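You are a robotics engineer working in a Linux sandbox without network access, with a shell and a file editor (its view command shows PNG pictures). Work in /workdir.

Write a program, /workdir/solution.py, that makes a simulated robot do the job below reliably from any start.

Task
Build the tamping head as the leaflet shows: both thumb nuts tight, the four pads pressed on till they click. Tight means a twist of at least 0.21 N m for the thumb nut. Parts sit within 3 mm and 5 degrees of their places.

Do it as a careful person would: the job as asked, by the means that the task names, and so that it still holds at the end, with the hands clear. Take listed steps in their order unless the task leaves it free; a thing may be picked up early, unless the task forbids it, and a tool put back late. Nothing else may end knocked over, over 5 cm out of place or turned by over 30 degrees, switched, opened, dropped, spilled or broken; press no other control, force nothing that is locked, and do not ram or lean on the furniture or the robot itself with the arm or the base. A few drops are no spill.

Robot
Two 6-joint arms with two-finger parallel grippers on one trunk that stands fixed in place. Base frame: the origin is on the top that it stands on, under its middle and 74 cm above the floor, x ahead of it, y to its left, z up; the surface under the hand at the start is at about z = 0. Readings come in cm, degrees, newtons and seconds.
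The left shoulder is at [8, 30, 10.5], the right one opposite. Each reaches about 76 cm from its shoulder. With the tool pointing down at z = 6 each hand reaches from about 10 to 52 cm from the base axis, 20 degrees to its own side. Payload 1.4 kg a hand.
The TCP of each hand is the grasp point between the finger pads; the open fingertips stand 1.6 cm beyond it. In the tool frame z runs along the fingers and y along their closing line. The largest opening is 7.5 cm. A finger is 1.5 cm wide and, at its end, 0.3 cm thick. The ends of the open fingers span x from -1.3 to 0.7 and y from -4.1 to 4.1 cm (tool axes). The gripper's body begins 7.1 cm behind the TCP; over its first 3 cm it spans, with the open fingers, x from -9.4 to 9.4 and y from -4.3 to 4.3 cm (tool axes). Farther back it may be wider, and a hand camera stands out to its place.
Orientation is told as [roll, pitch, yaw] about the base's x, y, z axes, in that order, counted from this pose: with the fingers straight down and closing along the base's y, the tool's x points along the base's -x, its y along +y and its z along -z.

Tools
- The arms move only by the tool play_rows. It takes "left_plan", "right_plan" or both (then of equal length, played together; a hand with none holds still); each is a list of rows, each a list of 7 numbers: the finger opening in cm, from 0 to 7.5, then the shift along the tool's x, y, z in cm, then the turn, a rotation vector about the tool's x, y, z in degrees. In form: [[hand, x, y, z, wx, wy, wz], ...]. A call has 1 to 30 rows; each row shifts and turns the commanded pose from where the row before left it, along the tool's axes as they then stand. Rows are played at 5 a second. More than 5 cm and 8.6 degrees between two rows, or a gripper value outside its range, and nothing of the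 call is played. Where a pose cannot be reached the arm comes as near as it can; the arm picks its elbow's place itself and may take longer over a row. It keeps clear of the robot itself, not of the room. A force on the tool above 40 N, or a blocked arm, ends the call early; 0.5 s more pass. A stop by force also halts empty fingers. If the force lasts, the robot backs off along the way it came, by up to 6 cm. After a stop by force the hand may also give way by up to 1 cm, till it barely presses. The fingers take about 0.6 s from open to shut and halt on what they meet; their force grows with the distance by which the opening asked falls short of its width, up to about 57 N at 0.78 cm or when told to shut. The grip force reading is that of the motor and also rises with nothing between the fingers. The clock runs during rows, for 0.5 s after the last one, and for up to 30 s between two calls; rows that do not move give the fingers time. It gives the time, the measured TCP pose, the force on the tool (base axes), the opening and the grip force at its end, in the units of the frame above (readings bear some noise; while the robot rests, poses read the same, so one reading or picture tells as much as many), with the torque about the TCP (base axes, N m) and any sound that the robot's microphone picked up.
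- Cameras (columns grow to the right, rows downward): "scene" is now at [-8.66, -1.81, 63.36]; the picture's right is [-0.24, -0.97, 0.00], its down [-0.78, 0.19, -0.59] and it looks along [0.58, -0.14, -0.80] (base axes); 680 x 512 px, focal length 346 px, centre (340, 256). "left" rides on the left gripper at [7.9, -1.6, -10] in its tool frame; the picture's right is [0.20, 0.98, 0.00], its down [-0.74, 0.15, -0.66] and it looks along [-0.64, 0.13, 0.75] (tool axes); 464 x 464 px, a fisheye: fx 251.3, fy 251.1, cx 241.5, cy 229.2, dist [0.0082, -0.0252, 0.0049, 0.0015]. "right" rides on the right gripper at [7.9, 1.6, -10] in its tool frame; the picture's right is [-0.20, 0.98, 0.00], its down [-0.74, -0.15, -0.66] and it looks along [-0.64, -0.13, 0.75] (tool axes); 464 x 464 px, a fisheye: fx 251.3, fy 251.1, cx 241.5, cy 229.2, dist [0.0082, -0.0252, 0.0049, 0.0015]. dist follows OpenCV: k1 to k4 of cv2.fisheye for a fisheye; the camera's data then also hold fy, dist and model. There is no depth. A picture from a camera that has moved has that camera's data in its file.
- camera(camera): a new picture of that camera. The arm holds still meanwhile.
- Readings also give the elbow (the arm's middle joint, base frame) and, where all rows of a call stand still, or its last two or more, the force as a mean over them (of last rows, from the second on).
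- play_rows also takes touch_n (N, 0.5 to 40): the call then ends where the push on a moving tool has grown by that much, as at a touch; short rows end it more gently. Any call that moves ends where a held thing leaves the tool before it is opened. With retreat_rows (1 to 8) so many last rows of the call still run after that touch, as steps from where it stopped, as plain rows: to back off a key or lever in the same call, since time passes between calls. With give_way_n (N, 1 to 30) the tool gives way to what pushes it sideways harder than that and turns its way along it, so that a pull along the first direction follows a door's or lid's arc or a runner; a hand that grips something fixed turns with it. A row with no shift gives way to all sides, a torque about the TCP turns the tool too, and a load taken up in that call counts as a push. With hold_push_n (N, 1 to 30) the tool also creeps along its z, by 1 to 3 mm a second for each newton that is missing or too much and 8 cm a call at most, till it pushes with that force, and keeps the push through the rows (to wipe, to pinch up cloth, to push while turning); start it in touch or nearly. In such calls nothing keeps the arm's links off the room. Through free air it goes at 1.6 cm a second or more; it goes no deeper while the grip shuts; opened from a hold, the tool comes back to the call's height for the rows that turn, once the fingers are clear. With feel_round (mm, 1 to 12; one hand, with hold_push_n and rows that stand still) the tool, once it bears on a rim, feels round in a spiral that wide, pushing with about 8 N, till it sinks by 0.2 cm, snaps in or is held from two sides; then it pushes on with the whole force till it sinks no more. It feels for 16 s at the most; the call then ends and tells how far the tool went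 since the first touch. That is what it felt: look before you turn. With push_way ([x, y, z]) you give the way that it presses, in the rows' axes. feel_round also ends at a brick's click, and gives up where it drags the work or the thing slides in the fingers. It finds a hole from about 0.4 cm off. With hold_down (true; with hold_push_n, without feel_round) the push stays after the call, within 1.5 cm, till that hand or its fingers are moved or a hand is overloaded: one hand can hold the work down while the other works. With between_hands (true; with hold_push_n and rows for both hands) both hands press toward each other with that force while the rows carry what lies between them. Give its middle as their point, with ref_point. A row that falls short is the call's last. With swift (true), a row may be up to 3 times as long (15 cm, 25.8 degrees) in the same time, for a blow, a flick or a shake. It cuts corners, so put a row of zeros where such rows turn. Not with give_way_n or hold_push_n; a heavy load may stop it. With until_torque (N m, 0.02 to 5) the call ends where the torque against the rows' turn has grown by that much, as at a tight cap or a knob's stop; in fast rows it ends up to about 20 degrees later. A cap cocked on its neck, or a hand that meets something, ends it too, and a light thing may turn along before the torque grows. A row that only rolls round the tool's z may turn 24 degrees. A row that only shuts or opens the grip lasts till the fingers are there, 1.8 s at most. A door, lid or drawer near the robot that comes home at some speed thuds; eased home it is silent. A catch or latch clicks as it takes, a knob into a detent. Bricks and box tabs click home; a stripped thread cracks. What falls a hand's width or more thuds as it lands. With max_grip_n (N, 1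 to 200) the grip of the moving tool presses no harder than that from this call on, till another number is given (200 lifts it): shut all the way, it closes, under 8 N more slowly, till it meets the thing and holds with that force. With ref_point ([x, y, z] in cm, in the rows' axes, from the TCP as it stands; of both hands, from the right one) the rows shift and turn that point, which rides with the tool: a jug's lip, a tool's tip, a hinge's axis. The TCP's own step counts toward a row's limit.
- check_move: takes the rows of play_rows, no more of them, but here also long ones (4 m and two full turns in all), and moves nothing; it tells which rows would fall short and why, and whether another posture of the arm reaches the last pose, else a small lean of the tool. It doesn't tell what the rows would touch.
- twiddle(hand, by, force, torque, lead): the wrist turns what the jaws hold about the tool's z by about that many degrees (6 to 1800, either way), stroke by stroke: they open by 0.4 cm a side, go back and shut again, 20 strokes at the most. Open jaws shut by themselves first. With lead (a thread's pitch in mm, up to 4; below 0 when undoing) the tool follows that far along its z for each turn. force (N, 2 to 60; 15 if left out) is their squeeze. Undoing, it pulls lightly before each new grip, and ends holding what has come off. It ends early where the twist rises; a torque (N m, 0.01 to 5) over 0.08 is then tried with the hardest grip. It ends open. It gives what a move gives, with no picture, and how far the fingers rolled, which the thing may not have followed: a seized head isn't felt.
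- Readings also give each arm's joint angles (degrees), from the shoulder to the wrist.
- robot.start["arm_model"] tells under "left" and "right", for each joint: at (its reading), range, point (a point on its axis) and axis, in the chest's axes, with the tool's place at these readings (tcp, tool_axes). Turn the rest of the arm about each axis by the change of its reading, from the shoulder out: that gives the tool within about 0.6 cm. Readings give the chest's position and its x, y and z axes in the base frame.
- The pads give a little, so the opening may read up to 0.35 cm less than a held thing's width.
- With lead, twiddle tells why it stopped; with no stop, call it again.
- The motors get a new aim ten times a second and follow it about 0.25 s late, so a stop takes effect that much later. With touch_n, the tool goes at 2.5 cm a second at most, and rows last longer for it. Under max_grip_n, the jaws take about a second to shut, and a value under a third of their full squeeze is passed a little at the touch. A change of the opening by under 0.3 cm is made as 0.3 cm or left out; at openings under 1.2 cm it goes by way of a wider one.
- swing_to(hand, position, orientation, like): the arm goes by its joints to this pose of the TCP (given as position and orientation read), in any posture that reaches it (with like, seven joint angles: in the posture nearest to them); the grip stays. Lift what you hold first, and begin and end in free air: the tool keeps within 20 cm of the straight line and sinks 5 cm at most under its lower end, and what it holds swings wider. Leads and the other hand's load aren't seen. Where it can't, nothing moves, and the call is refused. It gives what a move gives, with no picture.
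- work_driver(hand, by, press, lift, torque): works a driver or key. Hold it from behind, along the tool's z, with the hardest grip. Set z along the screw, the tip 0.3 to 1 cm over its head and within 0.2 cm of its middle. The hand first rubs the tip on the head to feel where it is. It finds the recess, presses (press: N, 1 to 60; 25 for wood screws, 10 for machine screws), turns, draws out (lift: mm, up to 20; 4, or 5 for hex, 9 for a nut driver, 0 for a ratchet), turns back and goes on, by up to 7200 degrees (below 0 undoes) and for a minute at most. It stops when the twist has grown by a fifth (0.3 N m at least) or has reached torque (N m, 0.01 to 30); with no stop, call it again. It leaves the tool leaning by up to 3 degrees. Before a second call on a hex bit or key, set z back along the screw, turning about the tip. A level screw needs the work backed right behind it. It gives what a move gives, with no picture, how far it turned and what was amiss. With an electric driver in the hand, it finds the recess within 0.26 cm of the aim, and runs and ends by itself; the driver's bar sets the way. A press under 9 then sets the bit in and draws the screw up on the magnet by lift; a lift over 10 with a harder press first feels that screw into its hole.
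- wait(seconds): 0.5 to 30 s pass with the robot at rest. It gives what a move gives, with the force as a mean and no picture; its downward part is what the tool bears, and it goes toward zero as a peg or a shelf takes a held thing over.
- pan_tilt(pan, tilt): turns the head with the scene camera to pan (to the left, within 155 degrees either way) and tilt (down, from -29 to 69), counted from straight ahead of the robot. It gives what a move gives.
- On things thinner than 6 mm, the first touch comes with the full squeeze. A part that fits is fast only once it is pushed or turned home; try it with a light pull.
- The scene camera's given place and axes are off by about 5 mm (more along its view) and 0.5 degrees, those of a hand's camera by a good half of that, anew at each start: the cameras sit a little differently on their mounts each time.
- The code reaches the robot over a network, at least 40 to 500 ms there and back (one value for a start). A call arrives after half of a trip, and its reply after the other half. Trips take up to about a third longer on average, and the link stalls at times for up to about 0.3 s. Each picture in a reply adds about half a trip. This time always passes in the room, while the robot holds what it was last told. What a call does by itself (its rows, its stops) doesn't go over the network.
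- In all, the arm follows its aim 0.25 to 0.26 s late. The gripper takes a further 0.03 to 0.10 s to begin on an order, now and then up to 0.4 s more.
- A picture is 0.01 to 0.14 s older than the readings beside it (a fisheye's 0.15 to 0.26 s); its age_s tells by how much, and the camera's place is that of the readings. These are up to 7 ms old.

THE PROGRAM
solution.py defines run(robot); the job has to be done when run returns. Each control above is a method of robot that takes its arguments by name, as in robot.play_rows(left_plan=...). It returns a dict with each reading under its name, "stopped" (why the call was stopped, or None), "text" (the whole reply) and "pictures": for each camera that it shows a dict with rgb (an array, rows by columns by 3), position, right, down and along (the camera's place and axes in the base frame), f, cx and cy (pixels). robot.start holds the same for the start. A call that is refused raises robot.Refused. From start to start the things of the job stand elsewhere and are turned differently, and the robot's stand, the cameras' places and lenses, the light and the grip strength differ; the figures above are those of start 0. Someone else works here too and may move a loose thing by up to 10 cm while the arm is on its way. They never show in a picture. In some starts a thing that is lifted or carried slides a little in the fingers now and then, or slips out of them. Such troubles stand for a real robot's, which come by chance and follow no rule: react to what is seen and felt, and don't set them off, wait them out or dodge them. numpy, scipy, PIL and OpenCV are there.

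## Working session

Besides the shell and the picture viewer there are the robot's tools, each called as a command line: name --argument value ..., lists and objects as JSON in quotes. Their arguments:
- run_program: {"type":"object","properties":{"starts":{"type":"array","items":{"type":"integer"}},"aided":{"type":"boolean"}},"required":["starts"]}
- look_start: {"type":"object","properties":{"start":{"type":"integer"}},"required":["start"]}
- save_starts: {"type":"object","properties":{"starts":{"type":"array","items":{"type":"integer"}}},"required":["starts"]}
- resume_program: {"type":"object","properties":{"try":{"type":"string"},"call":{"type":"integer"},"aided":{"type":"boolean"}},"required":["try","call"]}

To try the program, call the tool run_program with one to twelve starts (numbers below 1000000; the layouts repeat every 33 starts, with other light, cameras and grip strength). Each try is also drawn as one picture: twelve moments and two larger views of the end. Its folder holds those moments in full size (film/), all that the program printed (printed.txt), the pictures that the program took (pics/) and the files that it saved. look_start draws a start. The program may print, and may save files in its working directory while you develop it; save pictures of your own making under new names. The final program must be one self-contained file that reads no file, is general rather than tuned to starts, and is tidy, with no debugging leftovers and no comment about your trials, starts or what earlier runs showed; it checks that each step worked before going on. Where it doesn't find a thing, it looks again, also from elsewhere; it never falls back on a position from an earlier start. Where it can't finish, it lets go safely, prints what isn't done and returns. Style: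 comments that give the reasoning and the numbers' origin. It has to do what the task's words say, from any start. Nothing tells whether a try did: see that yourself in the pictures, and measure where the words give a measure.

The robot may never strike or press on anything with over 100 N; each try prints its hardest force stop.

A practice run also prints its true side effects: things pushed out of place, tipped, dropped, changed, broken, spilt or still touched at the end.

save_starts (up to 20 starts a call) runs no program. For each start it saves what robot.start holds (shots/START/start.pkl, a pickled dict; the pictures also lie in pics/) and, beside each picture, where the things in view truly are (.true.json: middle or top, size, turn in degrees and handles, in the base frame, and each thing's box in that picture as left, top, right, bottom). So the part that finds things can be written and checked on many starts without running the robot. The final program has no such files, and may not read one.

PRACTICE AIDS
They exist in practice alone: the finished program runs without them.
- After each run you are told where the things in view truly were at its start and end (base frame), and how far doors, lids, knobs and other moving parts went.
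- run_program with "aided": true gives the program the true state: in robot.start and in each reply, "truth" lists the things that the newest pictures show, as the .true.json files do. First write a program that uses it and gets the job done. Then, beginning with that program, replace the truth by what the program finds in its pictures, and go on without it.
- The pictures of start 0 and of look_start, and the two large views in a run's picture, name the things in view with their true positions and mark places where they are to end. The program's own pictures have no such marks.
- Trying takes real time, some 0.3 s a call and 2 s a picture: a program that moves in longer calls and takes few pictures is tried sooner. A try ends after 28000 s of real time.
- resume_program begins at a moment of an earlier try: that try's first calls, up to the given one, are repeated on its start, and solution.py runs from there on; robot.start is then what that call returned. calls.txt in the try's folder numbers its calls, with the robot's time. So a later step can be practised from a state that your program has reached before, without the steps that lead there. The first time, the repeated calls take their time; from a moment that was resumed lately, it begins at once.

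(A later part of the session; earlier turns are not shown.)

run_program --starts '[212,213,214,215,216,217,218,219,220,221,222,223]'

```text
start 212: the program ran to its end; ended at 1768 s after 791 calls; force stops 0; side effects: none; picture: runs/050_start212/film.png
truly, at the start (base frame, cm): air manifold middle [34.7, 7.2, 5.0], turned -134.0 degrees; cylinder barrel middle [43.4, 47.2, 2.5], turned -161.0 degrees; piston rod middle [68.1, 24.4, 3.8], turned 21.0 degrees; cylinder barrel middle [51.4, 34.4, 2.5], turned 59.0 degrees; piston rod middle [55.0, 10.2, 3.8], turned 88.0 degrees; piston rod middle [76.6, 28.3, 3.8], turned -142.0 degrees; cylinder barrel middle [44.4, -1.0, 2.5], turned 66.0 degrees; piston rod middle [53.4, 48.3, 3.8], turned -134.0 degrees; guide plate middle [27.7, 30.3, 0.6], turned 64.0 degrees; tamping pad middle [36.2, -9.6, 1.3], turned -18.0 degrees; tamping pad middle [17.1, -10.4, 1.3], turned -75.0 degrees; tamping pad middle [6.1, -13.9, 1.3], turned -166.0 degrees; tamping pad middle [28.2, -12.3, 1.3], turned -172.0 degrees; thumb nut middle [14.7, 15.8, 0.9], turned -10.0 degrees; thumb nut middle [34.0, -3.5, 0.9], turned 133.0 degrees; piston seals carton middle [26.9, -46.7, 4.0], turned -139.0 degrees
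truly, at the end (base frame, cm): air manifold middle [34.7, 7.2, 5.0], turned -134.0 degrees; cylinder barrel middle [32.6, 5.1, 4.9], turned 63.0 degrees; cylinder barrel middle [36.7, 9.4, 4.9], turned 14.0 degrees; piston rod middle [36.7, 9.3, 6.8], turned 73.0 degrees; cylinder barrel middle [40.9, 13.7, 4.9], turned 168.0 degrees; cylinder barrel middle [28.4, 0.7, 4.9], turned 92.0 degrees; guide plate middle [34.6, 7.2, 8.0], turned 46.0 degrees; tamping pad middle [40.8, 13.7, 10.9], turned -2.0 degrees; tamping pad middle [28.4, 0.7, 10.9], turned -79.0 degrees; tamping pad middle [36.7, 9.3, 10.9], turned 111.0 degrees; tamping pad middle [32.6, 5.1, 10.9], turned -156.0 degrees; thumb nut middle [25.1, -2.7, 9.5], turned -28.0 degrees; thumb nut middle [44.2, 17.1, 9.4], turned 162.0 degrees
A step has failed, as the left hand cannot get there.
The tamping head is built.

start 213: the program ran to its end; ended at 2183 s after 855 calls; force stops 0; side effects: none; picture: runs/050_start213/film.png
truly, at the start (base frame, cm): air manifold middle [31.3, 3.1, 5.0], turned 55.0 degrees; cylinder barrel middle [74.8, 14.7, 2.5], turned -116.0 degrees; piston rod middle [57.7, 18.9, 3.8], turned 7.0 degrees; cylinder barrel middle [70.4, 45.6, 2.5], turned -72.0 degrees; piston rod middle [50.2, 21.7, 3.8], turned -52.0 degrees; cylinder barrel middle [79.6, 30.4, 2.5], turned -101.0 degrees; piston rod middle [47.4, 46.7, 3.8], turned -175.0 degrees; cylinder barrel middle [38.8, 40.1, 2.5], turned 89.0 degrees; piston rod middle [24.5, 31.3, 3.8], turned 140.0 degrees; guide plate middle [32.6, 21.2, 0.6], turned -135.0 degrees; tamping pad middle [47.3, -1.0, 1.3], turned -125.0 degrees; tamping pad middle [34.4, -20.3, 1.3], turned 68.0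 degrees; tamping pad middle [6.8, -7.9, 1.3], turned 58.0 degrees; tamping pad middle [15.3, 21.4, 1.3], turned -119.0 degrees; thumb nut middle [12.5, 8.7, 0.9], turned 22.0 degrees; thumb nut middle [36.9, -9.3, 0.9], turned -123.0 degrees
truly, at the end (base frame, cm): air manifold middle [31.3, 3.1, 5.0], turned 55.0 degrees; cylinder barrel middle [26.2, -4.2, 4.9], turned -140.0 degrees; piston rod middle [29.6, 0.7, 6.8], turned -27.0 degrees; cylinder barrel middle [29.6, 0.7, 4.9], turned 180.0 degrees; piston rod middle [26.2, -4.3, 6.8], turned -96.0 degrees; cylinder barrel middle [36.5, 10.5, 4.9], turned 152.0 degrees; cylinder barrel middle [33.1, 5.6, 4.9], turned 35.0 degrees; piston rod middle [36.5, 10.5, 6.8], turned 125.0 degrees; guide plate middle [31.3, 3.2, 8.0], turned -125.0 degrees; tamping pad middle [33.1, 5.6, 10.9], turned -140.0 degrees; tamping pad middle [29.6, 0.7, 10.9], turned 103.0 degrees; tamping pad middle [26.2, -4.3, 10.9], turned -17.0 degrees; tamping pad middle [36.5, 10.5, 10.9], turned 176.0 degrees; thumb nut middle [39.2, 14.3, 9.4], turned 10.0 degrees; thumb nut middle [23.5, -8.2, 9.5], turned -108.0 degrees
A step has failed, as the left hand cannot get there.
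A step has failed, as the left hand cannot get there.
A step has failed, as something holds the hand back.
The tamping head is built.

start 214: the program ran to its end; ended at 1713 s after 710 calls; force stops 0; side effects: none; picture: runs/050_start214/film.png
truly, at the start (base frame, cm): air manifold middle [28.2, 6.3, 5.0], turned -92.0 degrees; cylinder barrel middle [44.6, 17.1, 2.5], turned 176.0 degrees; piston rod middle [5.2, 5.9, 3.8], turned -168.0 degrees; cylinder barrel middle [23.1, 33.3, 2.5], turned -173.0 degrees; piston rod middle [41.6, 34.2, 3.8], turned 11.0 degrees; cylinder barrel middle [10.2, 0.4, 2.5], turned -63.0 degrees; piston rod middle [38.0, -2.6, 3.8], turned 52.0 degrees; cylinder barrel middle [27.5, 46.4, 2.5], turned -178.0 degrees; piston rod middle [42.6, 6.0, 3.8], turned -155.0 degrees; guide plate middle [18.5, -2.3, 0.6], turned -87.0 degrees; tamping pad middle [8.4, -15.4, 1.3], turned -52.0 degrees; tamping pad middle [36.5, -11.7, 1.3], turned -80.0 degrees; tamping pad middle [44.3, -1.5, 1.3], turned -134.0 degrees; tamping pad middle [33.9, -26.0, 1.3], turned 79.0 degrees; thumb nut middle [30.1, -15.9, 0.9], turned 12.0 degrees; thumb nut middle [48.7, -36.3, 0.9], turned -104.0 degrees
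truly, at the end (base frame, cm): air manifold middle [28.2, 6.3, 5.0], turned -92.0 degrees; cylinder barrel middle [28.4, 9.4, 4.9], turned 153.0 degrees; cylinder barrel middle [28.0, -2.7, 4.9], turned 65.0 degrees; cylinder barrel middle [28.5, 15.3, 4.9], turned -124.0 degrees; cylinder barrel middle [28.2, 3.4, 4.9], turned 80.0 degrees; piston rod middle [28.3, 9.4, 6.8], turned -157.0 degrees; guide plate middle [28.2, 6.4, 8.0], turned -92.0 degrees; tamping pad middle [28.5, 15.3, 10.9], turned 6.0 degrees; tamping pad middle [27.9, -2.7, 10.9], turned -52.0 degrees; tamping pad middle [28.3, 9.4, 10.9], turned -146.0 degrees; tamping pad middle [28.2, 3.3, 10.9], turned 137.0 degrees; thumb nut middle [27.8, -7.4, 9.5], turned 26.0 degrees; thumb nut middle [28.7, 20.0, 9.4], turned -80.0 degrees
A step has failed, as the right arm was stopped on its way.
The tamping head is built.

start 215: the program ran to its end; ended at 2186 s after 828 calls; force stops 0; side effects: none; picture: runs/050_start215/film.png
truly, at the start (base frame, cm): air manifold middle [37.5, -16.3, 5.0], turned 127.0 degrees; cylinder barrel middle [6.4, 5.4, 2.5], turned -108.0 degrees; piston rod middle [22.8, 30.5, 3.8], turned 100.0 degrees; cylinder barrel middle [13.0, 1.7, 2.5], turned 58.0 degrees; piston rod middle [4.7, -17.3, 3.8], turned 170.0 degrees; cylinder barrel middle [-0.6, 15.7, 2.5], turned -57.0 degrees; piston rod middle [39.9, -5.2, 3.8], turned -130.0 degrees; cylinder barrel middle [-5.8, -6.9, 2.5], turned 17.0 degrees; piston rod middle [35.7, 0.0, 3.8], turned -35.0 degrees; guide plate middle [23.7, -18.0, 0.6], turned -48.0 degrees; tamping pad middle [59.1, -43.4, 1.3], turned 55.0 degrees; tamping pad middle [24.8, -33.0, 1.3],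 turned -96.0 degrees; tamping pad middle [53.4, -33.2, 1.3], turned 130.0 degrees; tamping pad middle [61.6, -31.7, 1.3], turned 146.0 degrees; thumb nut middle [40.1, -36.1, 0.9], turned -10.0 degrees; thumb nut middle [53.1, -15.3, 0.9], turned 150.0 degrees
truly, at the end (base frame, cm): air manifold middle [37.5, -16.3, 5.0], turned 126.0 degrees; cylinder barrel middle [32.1, -9.1, 4.9], turned 178.0 degrees; piston rod middle [39.3, -18.7, 6.8], turned 95.0 degrees; cylinder barrel middle [35.7, -13.9, 4.9], turned 35.0 degrees; cylinder barrel middle [42.8, -23.6, 4.9], turned 120.0 degrees; piston rod middle [32.1, -9.1, 6.8], turned -132.0 degrees; cylinder barrel middle [39.3, -18.8, 4.9], turned -38.0 degrees; piston rod middle [35.7, -13.9, 6.8], turned -58.0 degrees; guide plate middle [37.5, -16.3, 8.0], turned -54.0 degrees; tamping pad middle [42.8, -23.5, 10.9], turned 62.0 degrees; tamping pad middle [39.3, -18.7, 10.9], turned -100.0 degrees; tamping pad middle [35.7, -13.9, 10.9], turned 158.0 degrees; tamping pad middle [32.1, -9.1, 10.9], turned 162.0 degrees; thumb nut middle [29.4, -5.3, 9.5], turned 41.0 degrees; thumb nut middle [45.7, -27.3, 9.4], turned 87.0 degrees
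A step has failed, as the way to a place is barred.
A step has failed, as the right hand cannot get there.
A step has failed, as the way to a place is barred.
A step has failed, as something holds the hand back.
A step has failed, as a place is out of reach.
The tamping head is built.

start 216: the program ran to its end; ended at 2128 s after 865 calls; force stops 0; side effects: none; picture: runs/050_start216/film.png
truly, at the start (base frame, cm): air manifold middle [43.0, 8.5, 5.0], turned -104.0 degrees; cylinder barrel middle [26.3, 47.5, 2.5], turned 176.0 degrees; piston rod middle [22.1, 29.7, 3.8], turned 96.0 degrees; cylinder barrel middle [24.0, 1.3, 2.5], turned 82.0 degrees; piston rod middle [30.7, 32.9, 3.8], turned 26.0 degrees; cylinder barrel middle [31.1, 7.2, 2.5], turned 73.0 degrees; piston rod middle [29.5, 25.3, 3.8], turned 21.0 degrees; cylinder barrel middle [41.1, 51.7, 2.5], turned 62.0 degrees; piston rod middle [47.3, 32.5, 3.8], turned 25.0 degrees; guide plate middle [15.7, 15.8, 0.6], turned 0.0 degrees; tamping pad middle [35.8, -27.1, 1.3], turned 19.0 degrees; tamping pad middle [11.6, 5.9, 1.3], turned 78.0 degrees; tamping pad middle [46.7, -13.6, 1.3], turned 76.0 degrees; tamping pad middle [29.4, -8.3, 1.3], turned -175.0 degrees; thumb nut middle [27.1, -15.8, 0.9], turned 150.0 degrees; thumb nut middle [54.4, -22.9, 0.9], turned -84.0 degrees
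truly, at the end (base frame, cm): air manifold middle [43.0, 8.5, 5.0], turned -104.0 degrees; cylinder barrel middle [45.1, 17.3, 4.9], turned 62.0 degrees; piston rod middle [40.8, -0.2, 6.8], turned 45.0 degrees; cylinder barrel middle [40.9, -0.2, 4.9], turned 51.0 degrees; piston rod middle [42.2, 5.6, 6.8], turned -17.0 degrees; cylinder barrel middle [42.3, 5.6, 4.9], turned 74.0 degrees; piston rod middle [43.6, 11.4, 6.8], turned 18.0 degrees; cylinder barrel middle [43.7, 11.5, 4.9], turned -33.0 degrees; guide plate middle [43.0, 8.5, 8.0], turned 76.0 degrees; tamping pad middle [42.2, 5.6, 10.9], turned 65.0 degrees; tamping pad middle [45.1, 17.3, 10.9], turned 155.0 degrees; tamping pad middle [40.8, -0.2, 10.9], turned 92.0 degrees; tamping pad middle [43.6, 11.4, 10.9], turned -138.0 degrees; thumb nut middle [46.2, 21.8, 9.5], turned -165.0 degrees; thumb nut middle [39.8, -4.8, 9.4], turned -107.0 degrees
A step has failed, as a guide plate rests otherwise than it seemed to.
A step has failed, as a guide plate rests otherwise than it seemed to.
The tamping head is built.

start 217: the program ran to its end; ended at 1724 s after 763 calls; force stops 0; side effects: none; picture: runs/050_start217/film.png
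truly, at the start (base frame, cm): air manifold middle [38.9, -9.0, 5.0], turned 123.0 degrees; cylinder barrel middle [22.0, 17.3, 2.5], turned 5.0 degrees; piston rod middle [55.6, 9.2, 3.8], turned 110.0 degrees; cylinder barrel middle [12.7, -11.1, 2.5], turned 116.0 degrees; piston rod middle [15.9, 22.7, 3.8], turned 122.0 degrees; cylinder barrel middle [19.0, 8.4, 2.5], turned 118.0 degrees; piston rod middle [28.2, 36.3, 3.8], turned -92.0 degrees; cylinder barrel middle [29.7, 28.0, 2.5], turned -133.0 degrees; piston rod middle [54.0, 26.7, 3.8], turned -103.0 degrees; guide plate middle [23.0, -12.0, 0.6], turned -90.0 degrees; tamping pad middle [41.4, -32.2, 1.3], turned 134.0 degrees; tamping pad middle [20.0, -43.9, 1.3], turned 53.0 degrees; tamping pad middle [31.7, -35.4, 1.3], turned -160.0 degrees; tamping pad middle [16.2, -22.2, 1.3], turned 122.0 degrees; thumb nut middle [36.9, -42.5, 0.9], turned 59.0 degrees; thumb nut middle [48.6, -30.0, 0.9], turned -99.0 degrees
truly, at the end (base frame, cm): air manifold middle [38.9, -9.0, 5.0], turned 123.0 degrees; cylinder barrel middle [43.8, -16.5, 4.9], turned -112.0 degrees; piston rod middle [37.2, -6.4, 6.8], turned 82.0 degrees; cylinder barrel middle [40.6, -11.5, 4.9], turned 80.0 degrees; piston rod middle [43.8, -16.5, 6.8], turned 26.0 degrees; cylinder barrel middle [34.0, -1.4, 4.9], turned 130.0 degrees; piston rod middle [40.6, -11.5, 6.8], turned -172.0 degrees; cylinder barrel middle [37.2, -6.4, 4.9], turned -180.0 degrees; piston rod middle [34.0, -1.4, 6.8], turned -150.0 degrees; guide plate middle [38.9, -8.9, 8.0], turned -57.0 degrees; tamping pad middle [43.8, -16.5, 10.9], turned 118.0 degrees; tamping pad middle [34.0, -1.4, 10.9], turned -134.0 degrees; tamping pad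 middle [37.2, -6.4, 10.9], turned -127.0 degrees; tamping pad middle [40.6, -11.5, 10.9], turned -114.0 degrees; thumb nut middle [46.4, -20.4, 9.4], turned 47.0 degrees; thumb nut middle [31.4, 2.5, 9.5], turned -67.0 degrees
A step has failed, as a guide plate has slipped out of the hand.
The tamping head is built.

start 218: the program ran to its end; ended at 2602 s after 1065 calls; force stops 0; side effects: none; picture: runs/050_start218/film.png
truly, at the start (base frame, cm): air manifold middle [33.5, 0.1, 5.0], turned -92.0 degrees; cylinder barrel middle [8.1, 15.1, 2.5], turned 135.0 degrees; piston rod middle [44.6, 42.8, 3.8], turned -78.0 degrees; cylinder barrel middle [31.7, 31.8, 2.5], turned 87.0 degrees; piston rod middle [34.6, 19.4, 3.8], turned -31.0 degrees; cylinder barrel middle [56.9, 28.6, 2.5], turned 162.0 degrees; piston rod middle [32.6, 25.3, 3.8], turned -101.0 degrees; cylinder barrel middle [46.8, 6.8, 2.5], turned -14.0 degrees; piston rod middle [44.5, 13.3, 3.8], turned 159.0 degrees; guide plate middle [22.8, 22.5, 0.6], turned 82.0 degrees; tamping pad middle [54.3, -24.3, 1.3], turned 25.0 degrees; tamping pad middle [49.4, -8.6, 1.3], turned 105.0 degrees; tamping pad middle [31.2, -25.5, 1.3], turned 32.0 degrees; tamping pad middle [41.5, -22.6, 1.3], turned -58.0 degrees; thumb nut middle [46.1, -2.0, 0.9], turned -112.0 degrees; thumb nut middle [23.4, -31.3, 0.9], turned -162.0 degrees
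truly, at the end (base frame, cm): air manifold middle [33.5, 0.1, 5.0], turned -92.0 degrees; cylinder barrel middle [33.7, 9.0, 4.9], turned 18.0 degrees; cylinder barrel middle [33.6, 3.1, 4.9], turned 34.0 degrees; cylinder barrel middle [33.3, -2.9, 4.9], turned 100.0 degrees; piston rod middle [33.5, 3.1, 6.8], turned -132.0 degrees; cylinder barrel middle [33.1, -8.9, 4.9], turned -36.0 degrees; piston rod middle [33.7, 9.0, 6.8], turned 147.0 degrees; guide plate middle [33.4, 0.1, 8.0], turned 88.0 degrees; tamping pad middle [33.3, -2.9, 10.9], turned 82.0 degrees; tamping pad middle [33.7, 9.0, 10.9], turned 132.0 degrees; tamping pad middle [33.5, 3.1, 10.9], turned 83.0 degrees; tamping pad middle [33.1, -8.9, 10.9], turned -21.0 degrees; thumb nut middle [33.9, 13.8, 9.4], turned -119.0 degrees; thumb nut middle [33.0, -13.6, 9.5], turned -130.0 degrees
A step has failed, as something holds the hand back.
A step has failed, as a barrel does not go home.
A step has failed, as a barrel rests otherwise than it seemed to.
The tamping head is built.

start 219: the program ran to its end; ended at 1615 s after 723 calls; force stops 0; side effects: none; picture: runs/050_start219/film.png
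truly, at the start (base frame, cm): air manifold middle [33.0, 8.3, 5.0], turned -91.0 degrees; cylinder barrel middle [49.0, 21.8, 2.5], turned 106.0 degrees; piston rod middle [47.5, 40.8, 3.8], turned 80.0 degrees; cylinder barrel middle [10.6, 5.5, 2.5], turned 15.0 degrees; piston rod middle [35.4, 52.7, 3.8], turned 130.0 degrees; cylinder barrel middle [21.4, 26.8, 2.5], turned 84.0 degrees; piston rod middle [40.3, -1.6, 3.8], turned 3.0 degrees; cylinder barrel middle [42.4, 20.9, 2.5], turned -4.0 degrees; piston rod middle [11.0, 17.4, 3.8], turned 173.0 degrees; guide plate middle [24.3, 5.2, 0.6], turned 92.0 degrees; tamping pad middle [14.6, -4.6, 1.3], turned -38.0 degrees; tamping pad middle [56.9, -21.0, 1.3], turned 124.0 degrees; tamping pad middle [41.2, 11.4, 1.3], turned -136.0 degrees; tamping pad middle [46.7, -8.5, 1.3], turned -85.0 degrees; thumb nut middle [36.4, -28.5, 0.9], turned 27.0 degrees; thumb nut middle [25.9, -19.2, 0.9], turned 141.0 degrees
truly, at the end (base frame, cm): air manifold middle [33.0, 8.3, 5.0], turned -91.0 degrees; cylinder barrel middle [32.9, 5.4, 4.9], turned 75.0 degrees; cylinder barrel middle [32.8, -0.6, 4.9], turned -66.0 degrees; cylinder barrel middle [33.0, 11.3, 4.9], turned 74.0 degrees; cylinder barrel middle [33.0, 17.3, 4.9], turned -53.0 degrees; guide plate middle [32.9, 8.3, 8.0], turned 89.0 degrees; tamping pad middle [32.9, 11.3, 10.9], turned -59.0 degrees; tamping pad middle [32.8, -0.6, 10.9], turned 133.0 degrees; tamping pad middle [33.0, 17.3, 10.9], turned -157.0 degrees; tamping pad middle [32.9, 5.3, 10.9], turned -57.0 degrees; thumb nut middle [33.1, 22.0, 9.4], turned 82.0 degrees; thumb nut middle [32.8, -5.4, 9.5], turned 159.0 degrees
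The tamping head is built.

start 220: the program ran to its end; ended at 1966 s after 578 calls; force stops 0; side effects: none; picture: runs/050_start220/film.png
truly, at the start (base frame, cm): air manifold middle [35.0, -12.9, 5.0], turned 139.0 degrees; cylinder barrel middle [39.4, -4.3, 2.5], turned -129.0 degrees; piston rod middle [10.8, 16.0, 3.8], turned -73.0 degrees; cylinder barrel middle [9.5, -9.0, 2.5], turned -5.0 degrees; piston rod middle [5.5, -14.7, 3.8], turned -42.0 degrees; cylinder barrel middle [15.9, 25.9, 2.5], turned -178.0 degrees; piston rod middle [18.8, 3.8, 3.8], turned 46.0 degrees; cylinder barrel middle [42.3, 1.6, 2.5], turned -147.0 degrees; piston rod middle [46.0, -13.0, 3.8], turned 176.0 degrees; guide plate middle [25.5, -24.1, 0.6], turned -42.0 degrees; tamping pad middle [75.3, -38.1, 1.3], turned 176.0 degrees; tamping pad middle [53.3, -24.7, 1.3], turned 146.0 degrees; tamping pad middle [61.5, -28.8, 1.3], turned -15.0 degrees; tamping pad middle [67.3, -34.4, 1.3], turned 7.0 degrees; thumb nut middle [61.3, -51.8, 0.9], turned -136.0 degrees; piston holder middle [24.0, 12.7, 0.8], turned -45.0 degrees
truly, at the end (base frame, cm): air manifold middle [35.0, -12.9, 5.0], turned 139.0 degrees; cylinder barrel middle [32.7, -10.9, 4.9], turned -169.0 degrees; piston rod middle [41.7, -18.8, 6.8], turned -175.0 degrees; cylinder barrel middle [41.7, -18.8, 4.9], turned -108.0 degrees; piston rod middle [32.6, -10.9, 6.8], turned -122.0 degrees; cylinder barrel middle [28.2, -7.0, 4.9], turned 19.0 degrees; piston rod middle [21.7, 0.0, 2.2], turned 47.0 degrees; cylinder barrel middle [37.2, -14.9, 4.9], turned -144.0 degrees; piston rod middle [28.1, -7.0, 6.8], turned -155.0 degrees; guide plate middle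 [25.5, -24.1, 0.6], turned -42.0 degrees; tamping pad middle [75.3, -38.1, 1.3], turned 176.0 degrees; tamping pad middle [53.3, -24.7, 1.3], turned 146.0 degrees; tamping pad middle [61.5, -28.8, 1.3], turned -15.0 degrees; tamping pad middle [67.3, -34.4, 1.3], turned 7.0 degrees; thumb nut middle [52.4, -41.4, 0.9], turned -139.0 degrees
A step has failed, as a barrel rests otherwise than it seemed to.
A step has failed, as a piston rod has slipped out of the hand.
A step has failed, as no arm can get a piston rod to its place.
A step has failed, as no arm can get a piston rod to its place.
A step has failed, as no arm can get a piston rod to its place.
A step has failed, as no arm can get a piston rod to its place.
A step has failed, as no arm can get a piston rod to its place.
A step has failed, as no arm can get a piston rod to its place.
A step has failed, as no arm can get a piston rod to its place.
A step has failed, as no arm can get a piston rod to its place.
A step has failed, as no arm can get a piston rod to its place.
A step has failed, as no arm can get a piston rod to its place.
A step has failed, as no arm can get a piston rod to its place.
A step has failed, as no arm can get a piston rod to its place.
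Giving up, as no arm can get a piston rod to its place. Not done: fitting the piston rods, fitting the guide plate, starting the thumb nuts, tightening the thumb nuts, pressing the pads on.

start 221: the program ran to its end; ended at 2110 s after 789 calls; force stops 0; side effects: none; picture: runs/050_start221/film.png
truly, at the start (base frame, cm): air manifold middle [31.1, 6.6, 5.0], turned -136.0 degrees; cylinder barrel middle [46.8, 32.8, 2.5], turned 16.0 degrees; piston rod middle [47.2, 0.8, 3.8], turned 99.0 degrees; cylinder barrel middle [64.3, 38.1, 2.5], turned 179.0 degrees; piston rod middle [45.5, 8.2, 3.8], turned 40.0 degrees; cylinder barrel middle [56.9, 32.6, 2.5], turned 114.0 degrees; piston rod middle [65.3, 19.4, 3.8], turned -89.0 degrees; cylinder barrel middle [24.8, 28.0, 2.5], turned -168.0 degrees; piston rod middle [42.7, -2.6, 3.8], turned -25.0 degrees; guide plate middle [24.9, 14.6, 0.6], turned 43.0 degrees; tamping pad middle [-0.6, -17.5, 1.3], turned -170.0 degrees; tamping pad middle [9.1, 12.9, 1.3], turned 141.0 degrees; tamping pad middle [26.6, -10.7, 1.3], turned -37.0 degrees; tamping pad middle [32.6, -5.4, 1.3], turned 7.0 degrees; thumb nut middle [12.5, -8.1, 0.9], turned 115.0 degrees; thumb nut middle [19.4, -13.6, 0.9], turned 163.0 degrees
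truly, at the end (base frame, cm): air manifold middle [31.1, 6.7, 5.0], turned -135.0 degrees; cylinder barrel middle [37.5, 13.0, 4.9], turned 42.0 degrees; piston rod middle [33.2, 8.8, 6.8], turned 93.0 degrees; cylinder barrel middle [33.2, 8.8, 4.9], turned -146.0 degrees; cylinder barrel middle [24.6, 0.3, 4.9], turned -31.0 degrees; cylinder barrel middle [28.9, 4.6, 4.9], turned 147.0 degrees; guide plate middle [31.1, 6.8, 8.0], turned 45.0 degrees; tamping pad middle [-0.6, -17.5, 1.3], turned -170.0 degrees; tamping pad middle [37.5, 13.0, 10.9], turned -83.0 degrees; tamping pad middle [28.9, 4.6, 10.9], turned -43.0 degrees; tamping pad middle [24.6, 0.4, 10.9], turned 21.0 degrees; thumb nut middle [40.8, 16.3, 9.4], turned 113.0 degrees; thumb nut middle [21.3, -3.0, 9.5], turned 156.0 degrees
A step has failed, as a barrel rests otherwise than it seemed to.
A step has failed, as the left arm was stopped on its way.
A step has failed, as the way to a place is barred.
A step has failed, as the left arm was stopped on its way.
A step has failed, as the way to a place is barred.
A step has failed, as the way to a place is barred.
A step has failed, as the right arm was stopped on its way.
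A step has failed, as the left arm was stopped on its way.
A step has failed, as the left arm was stopped on its way.
A step has failed, as the way to a place is barred.
A step has failed, as the left arm was stopped on its way.
A step has failed, as the left arm was stopped on its way.
A step has failed, as the right arm was stopped on its way.
Giving up, as the right arm was stopped on its way. Not done: pressing the pads on.

start 222: the program ran to its end; ended at 1903 s after 806 calls; force stops 0; side effects: none; picture: runs/050_start222/film.png
truly, at the start (base frame, cm): air manifold middle [35.2, 7.9, 5.0], turned -137.0 degrees; cylinder barrel middle [38.7, 50.9, 2.5], turned -74.0 degrees; piston rod middle [29.6, 31.8, 3.8], turned 133.0 degrees; cylinder barrel middle [47.8, 36.3, 2.5], turned -54.0 degrees; piston rod middle [55.3, 7.8, 3.8], turned -111.0 degrees; cylinder barrel middle [75.2, 17.2, 2.5], turned -56.0 degrees; piston rod middle [69.7, 35.8, 3.8], turned 102.0 degrees; cylinder barrel middle [56.3, 40.4, 2.5], turned 147.0 degrees; piston rod middle [48.3, 21.8, 3.8], turned -172.0 degrees; guide plate middle [31.5, 19.9, 0.6], turned 38.0 degrees; tamping pad middle [23.8, -27.0, 1.3], turned -83.0 degrees; tamping pad middle [19.6, -10.4, 1.3], turned -171.0 degrees; tamping pad middle [29.5, -11.3, 1.3], turned -100.0 degrees; tamping pad middle [13.6, 3.2, 1.3], turned -59.0 degrees; thumb nut middle [15.1, -15.6, 0.9], turned -50.0 degrees; thumb nut middle [40.8, -6.9, 0.9], turned 109.0 degrees
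truly, at the end (base frame, cm): air manifold middle [35.2, 7.9, 5.0], turned -137.0 degrees; cylinder barrel middle [37.5, 9.9, 4.9], turned -93.0 degrees; cylinder barrel middle [33.1, 5.8, 4.9], turned -103.0 degrees; cylinder barrel middle [28.7, 1.7, 4.9], turned -112.0 degrees; cylinder barrel middle [41.8, 14.1, 4.9], turned 151.0 degrees; guide plate middle [35.2, 7.9, 8.0], turned 43.0 degrees; tamping pad middle [28.7, 1.7, 10.9], turned -31.0 degrees; tamping pad middle [41.8, 14.1, 10.9], turned -87.0 degrees; tamping pad middle [33.0, 5.9, 10.9], turned -86.0 degrees; tamping pad middle [37.4, 9.9, 10.9], turned 56.0 degrees; thumb nut middle [45.2, 17.3, 9.4], turned -23.0 degrees; thumb nut middle [25.3, -1.5, 9.5], turned 132.0 degrees
A step has failed, as a barrel rests otherwise than it seemed to.
A step has failed, as the left arm was stopped on its way.
The tamping head is built.

start 223: the program ran to its end; ended at 2303 s after 934 calls; force stops 0; side effects: none; picture: runs/050_start223/film.png
truly, at the start (base frame, cm): air manifold middle [29.8, 3.9, 5.0], turned -137.0 degrees; cylinder barrel middle [43.3, 26.1, 2.5], turned -157.0 degrees; piston rod middle [51.5, 13.8, 3.8], turned 102.0 degrees; cylinder barrel middle [59.9, 11.2, 2.5], turned 2.0 degrees; piston rod middle [43.0, 35.1, 3.8], turned 77.0 degrees; cylinder barrel middle [45.6, 42.9, 2.5], turned 152.0 degrees; piston rod middle [56.3, 44.0, 3.8], turned 119.0 degrees; cylinder barrel middle [64.2, 42.4, 2.5], turned -113.0 degrees; piston rod middle [51.5, 36.3, 3.8], turned 140.0 degrees; guide plate middle [21.9, 17.7, 0.6], turned -135.0 degrees; tamping pad middle [10.9, 18.5, 1.3], turned 155.0 degrees; tamping pad middle [15.8, -15.3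, 1.3], turned -155.0 degrees; tamping pad middle [14.7, 0.7, 1.3], turned 109.0 degrees; tamping pad middle [-0.5, 10.5, 1.3], turned -167.0 degrees; thumb nut middle [38.1, 0.5, 0.9], turned -125.0 degrees; thumb nut middle [3.1, -9.9, 0.9], turned 34.0 degrees
truly, at the end (base frame, cm): air manifold middle [29.8, 3.9, 5.0], turned -137.0 degrees; cylinder barrel middle [32.0, 6.0, 4.9], turned -143.0 degrees; piston rod middle [23.2, -2.2, 6.8], turned 65.0 degrees; cylinder barrel middle [36.4, 10.1, 4.9], turned 46.0 degrees; piston rod middle [27.6, 1.9, 6.8], turned 40.0 degrees; cylinder barrel middle [27.6, 1.9, 4.9], turned 87.0 degrees; piston rod middle [32.0, 6.0, 6.8], turned 63.0 degrees; cylinder barrel middle [23.2, -2.2, 4.9], turned 75.0 degrees; guide plate middle [29.8, 4.0, 8.0], turned -137.0 degrees; tamping pad middle [32.0, 6.0, 10.9], turned 149.0 degrees; tamping pad middle [23.2, -2.2, 10.9], turned -92.0 degrees; tamping pad middle [27.6, 1.9, 10.9], turned 59.0 degrees; tamping pad middle [36.4, 10.1, 10.9], turned 57.0 degrees; thumb nut middle [39.8, 13.3, 9.4], turned -179.0 degrees; thumb nut middle [19.8, -5.4, 9.5], turned -5.0 degrees
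A step has failed, as a piston rod has slipped out of the hand.
A step has failed, as a piston rod has slipped out of the hand.
A step has failed, as a thumb nut has slipped out of the hand.
A step has failed, as the way to a place is barred.
A step has failed, as the way to a place is barred.
A step has failed, as the left arm was stopped on its way.
The tamping head is built.
```

```bash
cd /workdir; ls runs/050_start220 runs/050_start220/film; ls runs/050_start220/pics | tail -12; ls runs/050_start221/pics | tail -12; tail -60 runs/050_start221/calls.txt | cut -c1-220
```

```text
runs/050_start220:
calls.txt
film
film.png
pics
printed.txt
solution.py

runs/050_start220/film:
00_0s.png
01_635s.png
02_1079s.png
03_1238s.png
04_1422s.png
05_1532s.png
06_1648s.png
07_1758s.png
08_1783s.png
09_1872s.png
10_1898s.png
11_1966s.png
605_scene.json
605_scene.png
609_scene.json
609_scene.png
611_scene.json
611_scene.png
617_scene.json
617_scene.png
619_scene.json
619_scene.png
623_left.json
623_left.png
807_left.json
807_left.png
817_right.json
817_right.png
820_right.json
820_right.png
830_left.json
830_left.png
840_left.json
840_left.png
848_right.json
848_right.png
730 1805.2 s play_rows
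731 1806.0 s swing_to
732 1832.0 s play_rows
733 1838.8 s play_rows
734 1842.7 s play_rows
735 1850.3 s play_rows
736 1855.3 s play_rows
737 1855.4 s camera
738 1856.4 s swing_to
739 1858.0 s play_rows
740 1858.8 s swing_to
741 1878.3 s play_rows
742 1887.0 s play_rows
743 1893.6 s play_rows
744 1895.2 s play_rows
745 1895.2 s camera
746 1897.2 s swing_to
747 1898.6 s play_rows
748 1899.4 s swing_to
749 1924.0 s play_rows
750 1930.6 s play_rows
751 1932.0 s play_rows
752 1939.1 s play_rows
753 1943.5 s play_rows
754 1943.5 s camera
755 1944.5 s swing_to
756 1947.1 s play_rows
757 1947.2 s camera
758 1950.2 s play_rows
759 1951.0 s swing_to
760 1952.8 s play_rows
761 1954.6 s play_rows
762 1978.4 s play_rows
763 1983.4 s play_rows
764 1991.0 s play_rows
765 1997.6 s play_rows
766 2000.4 s play_rows
767 2000.5 s camera
768 2001.4 s swing_to
769 2003.0 s play_rows
770 2003.8 s swing_to
771 2027.4 s play_rows
772 2031.4 s play_rows
773 2040.3 s play_rows
774 2046.9 s play_rows
775 2051.7 s play_rows
776 2051.7 s camera
777 2053.7 s swing_to
778 2054.9 s play_rows
779 2055.7 s swing_to
780 2078.8 s play_rows
781 2085.2 s play_rows
782 2092.2 s play_rows
783 2093.0 s play_rows
784 2093.1 s camera
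785 2094.0 s swing_to
786 2096.2 s play_rows
787 2097.0 s swing_to
788 2103.8 s play_rows
789 2109.7 s play_rows
```

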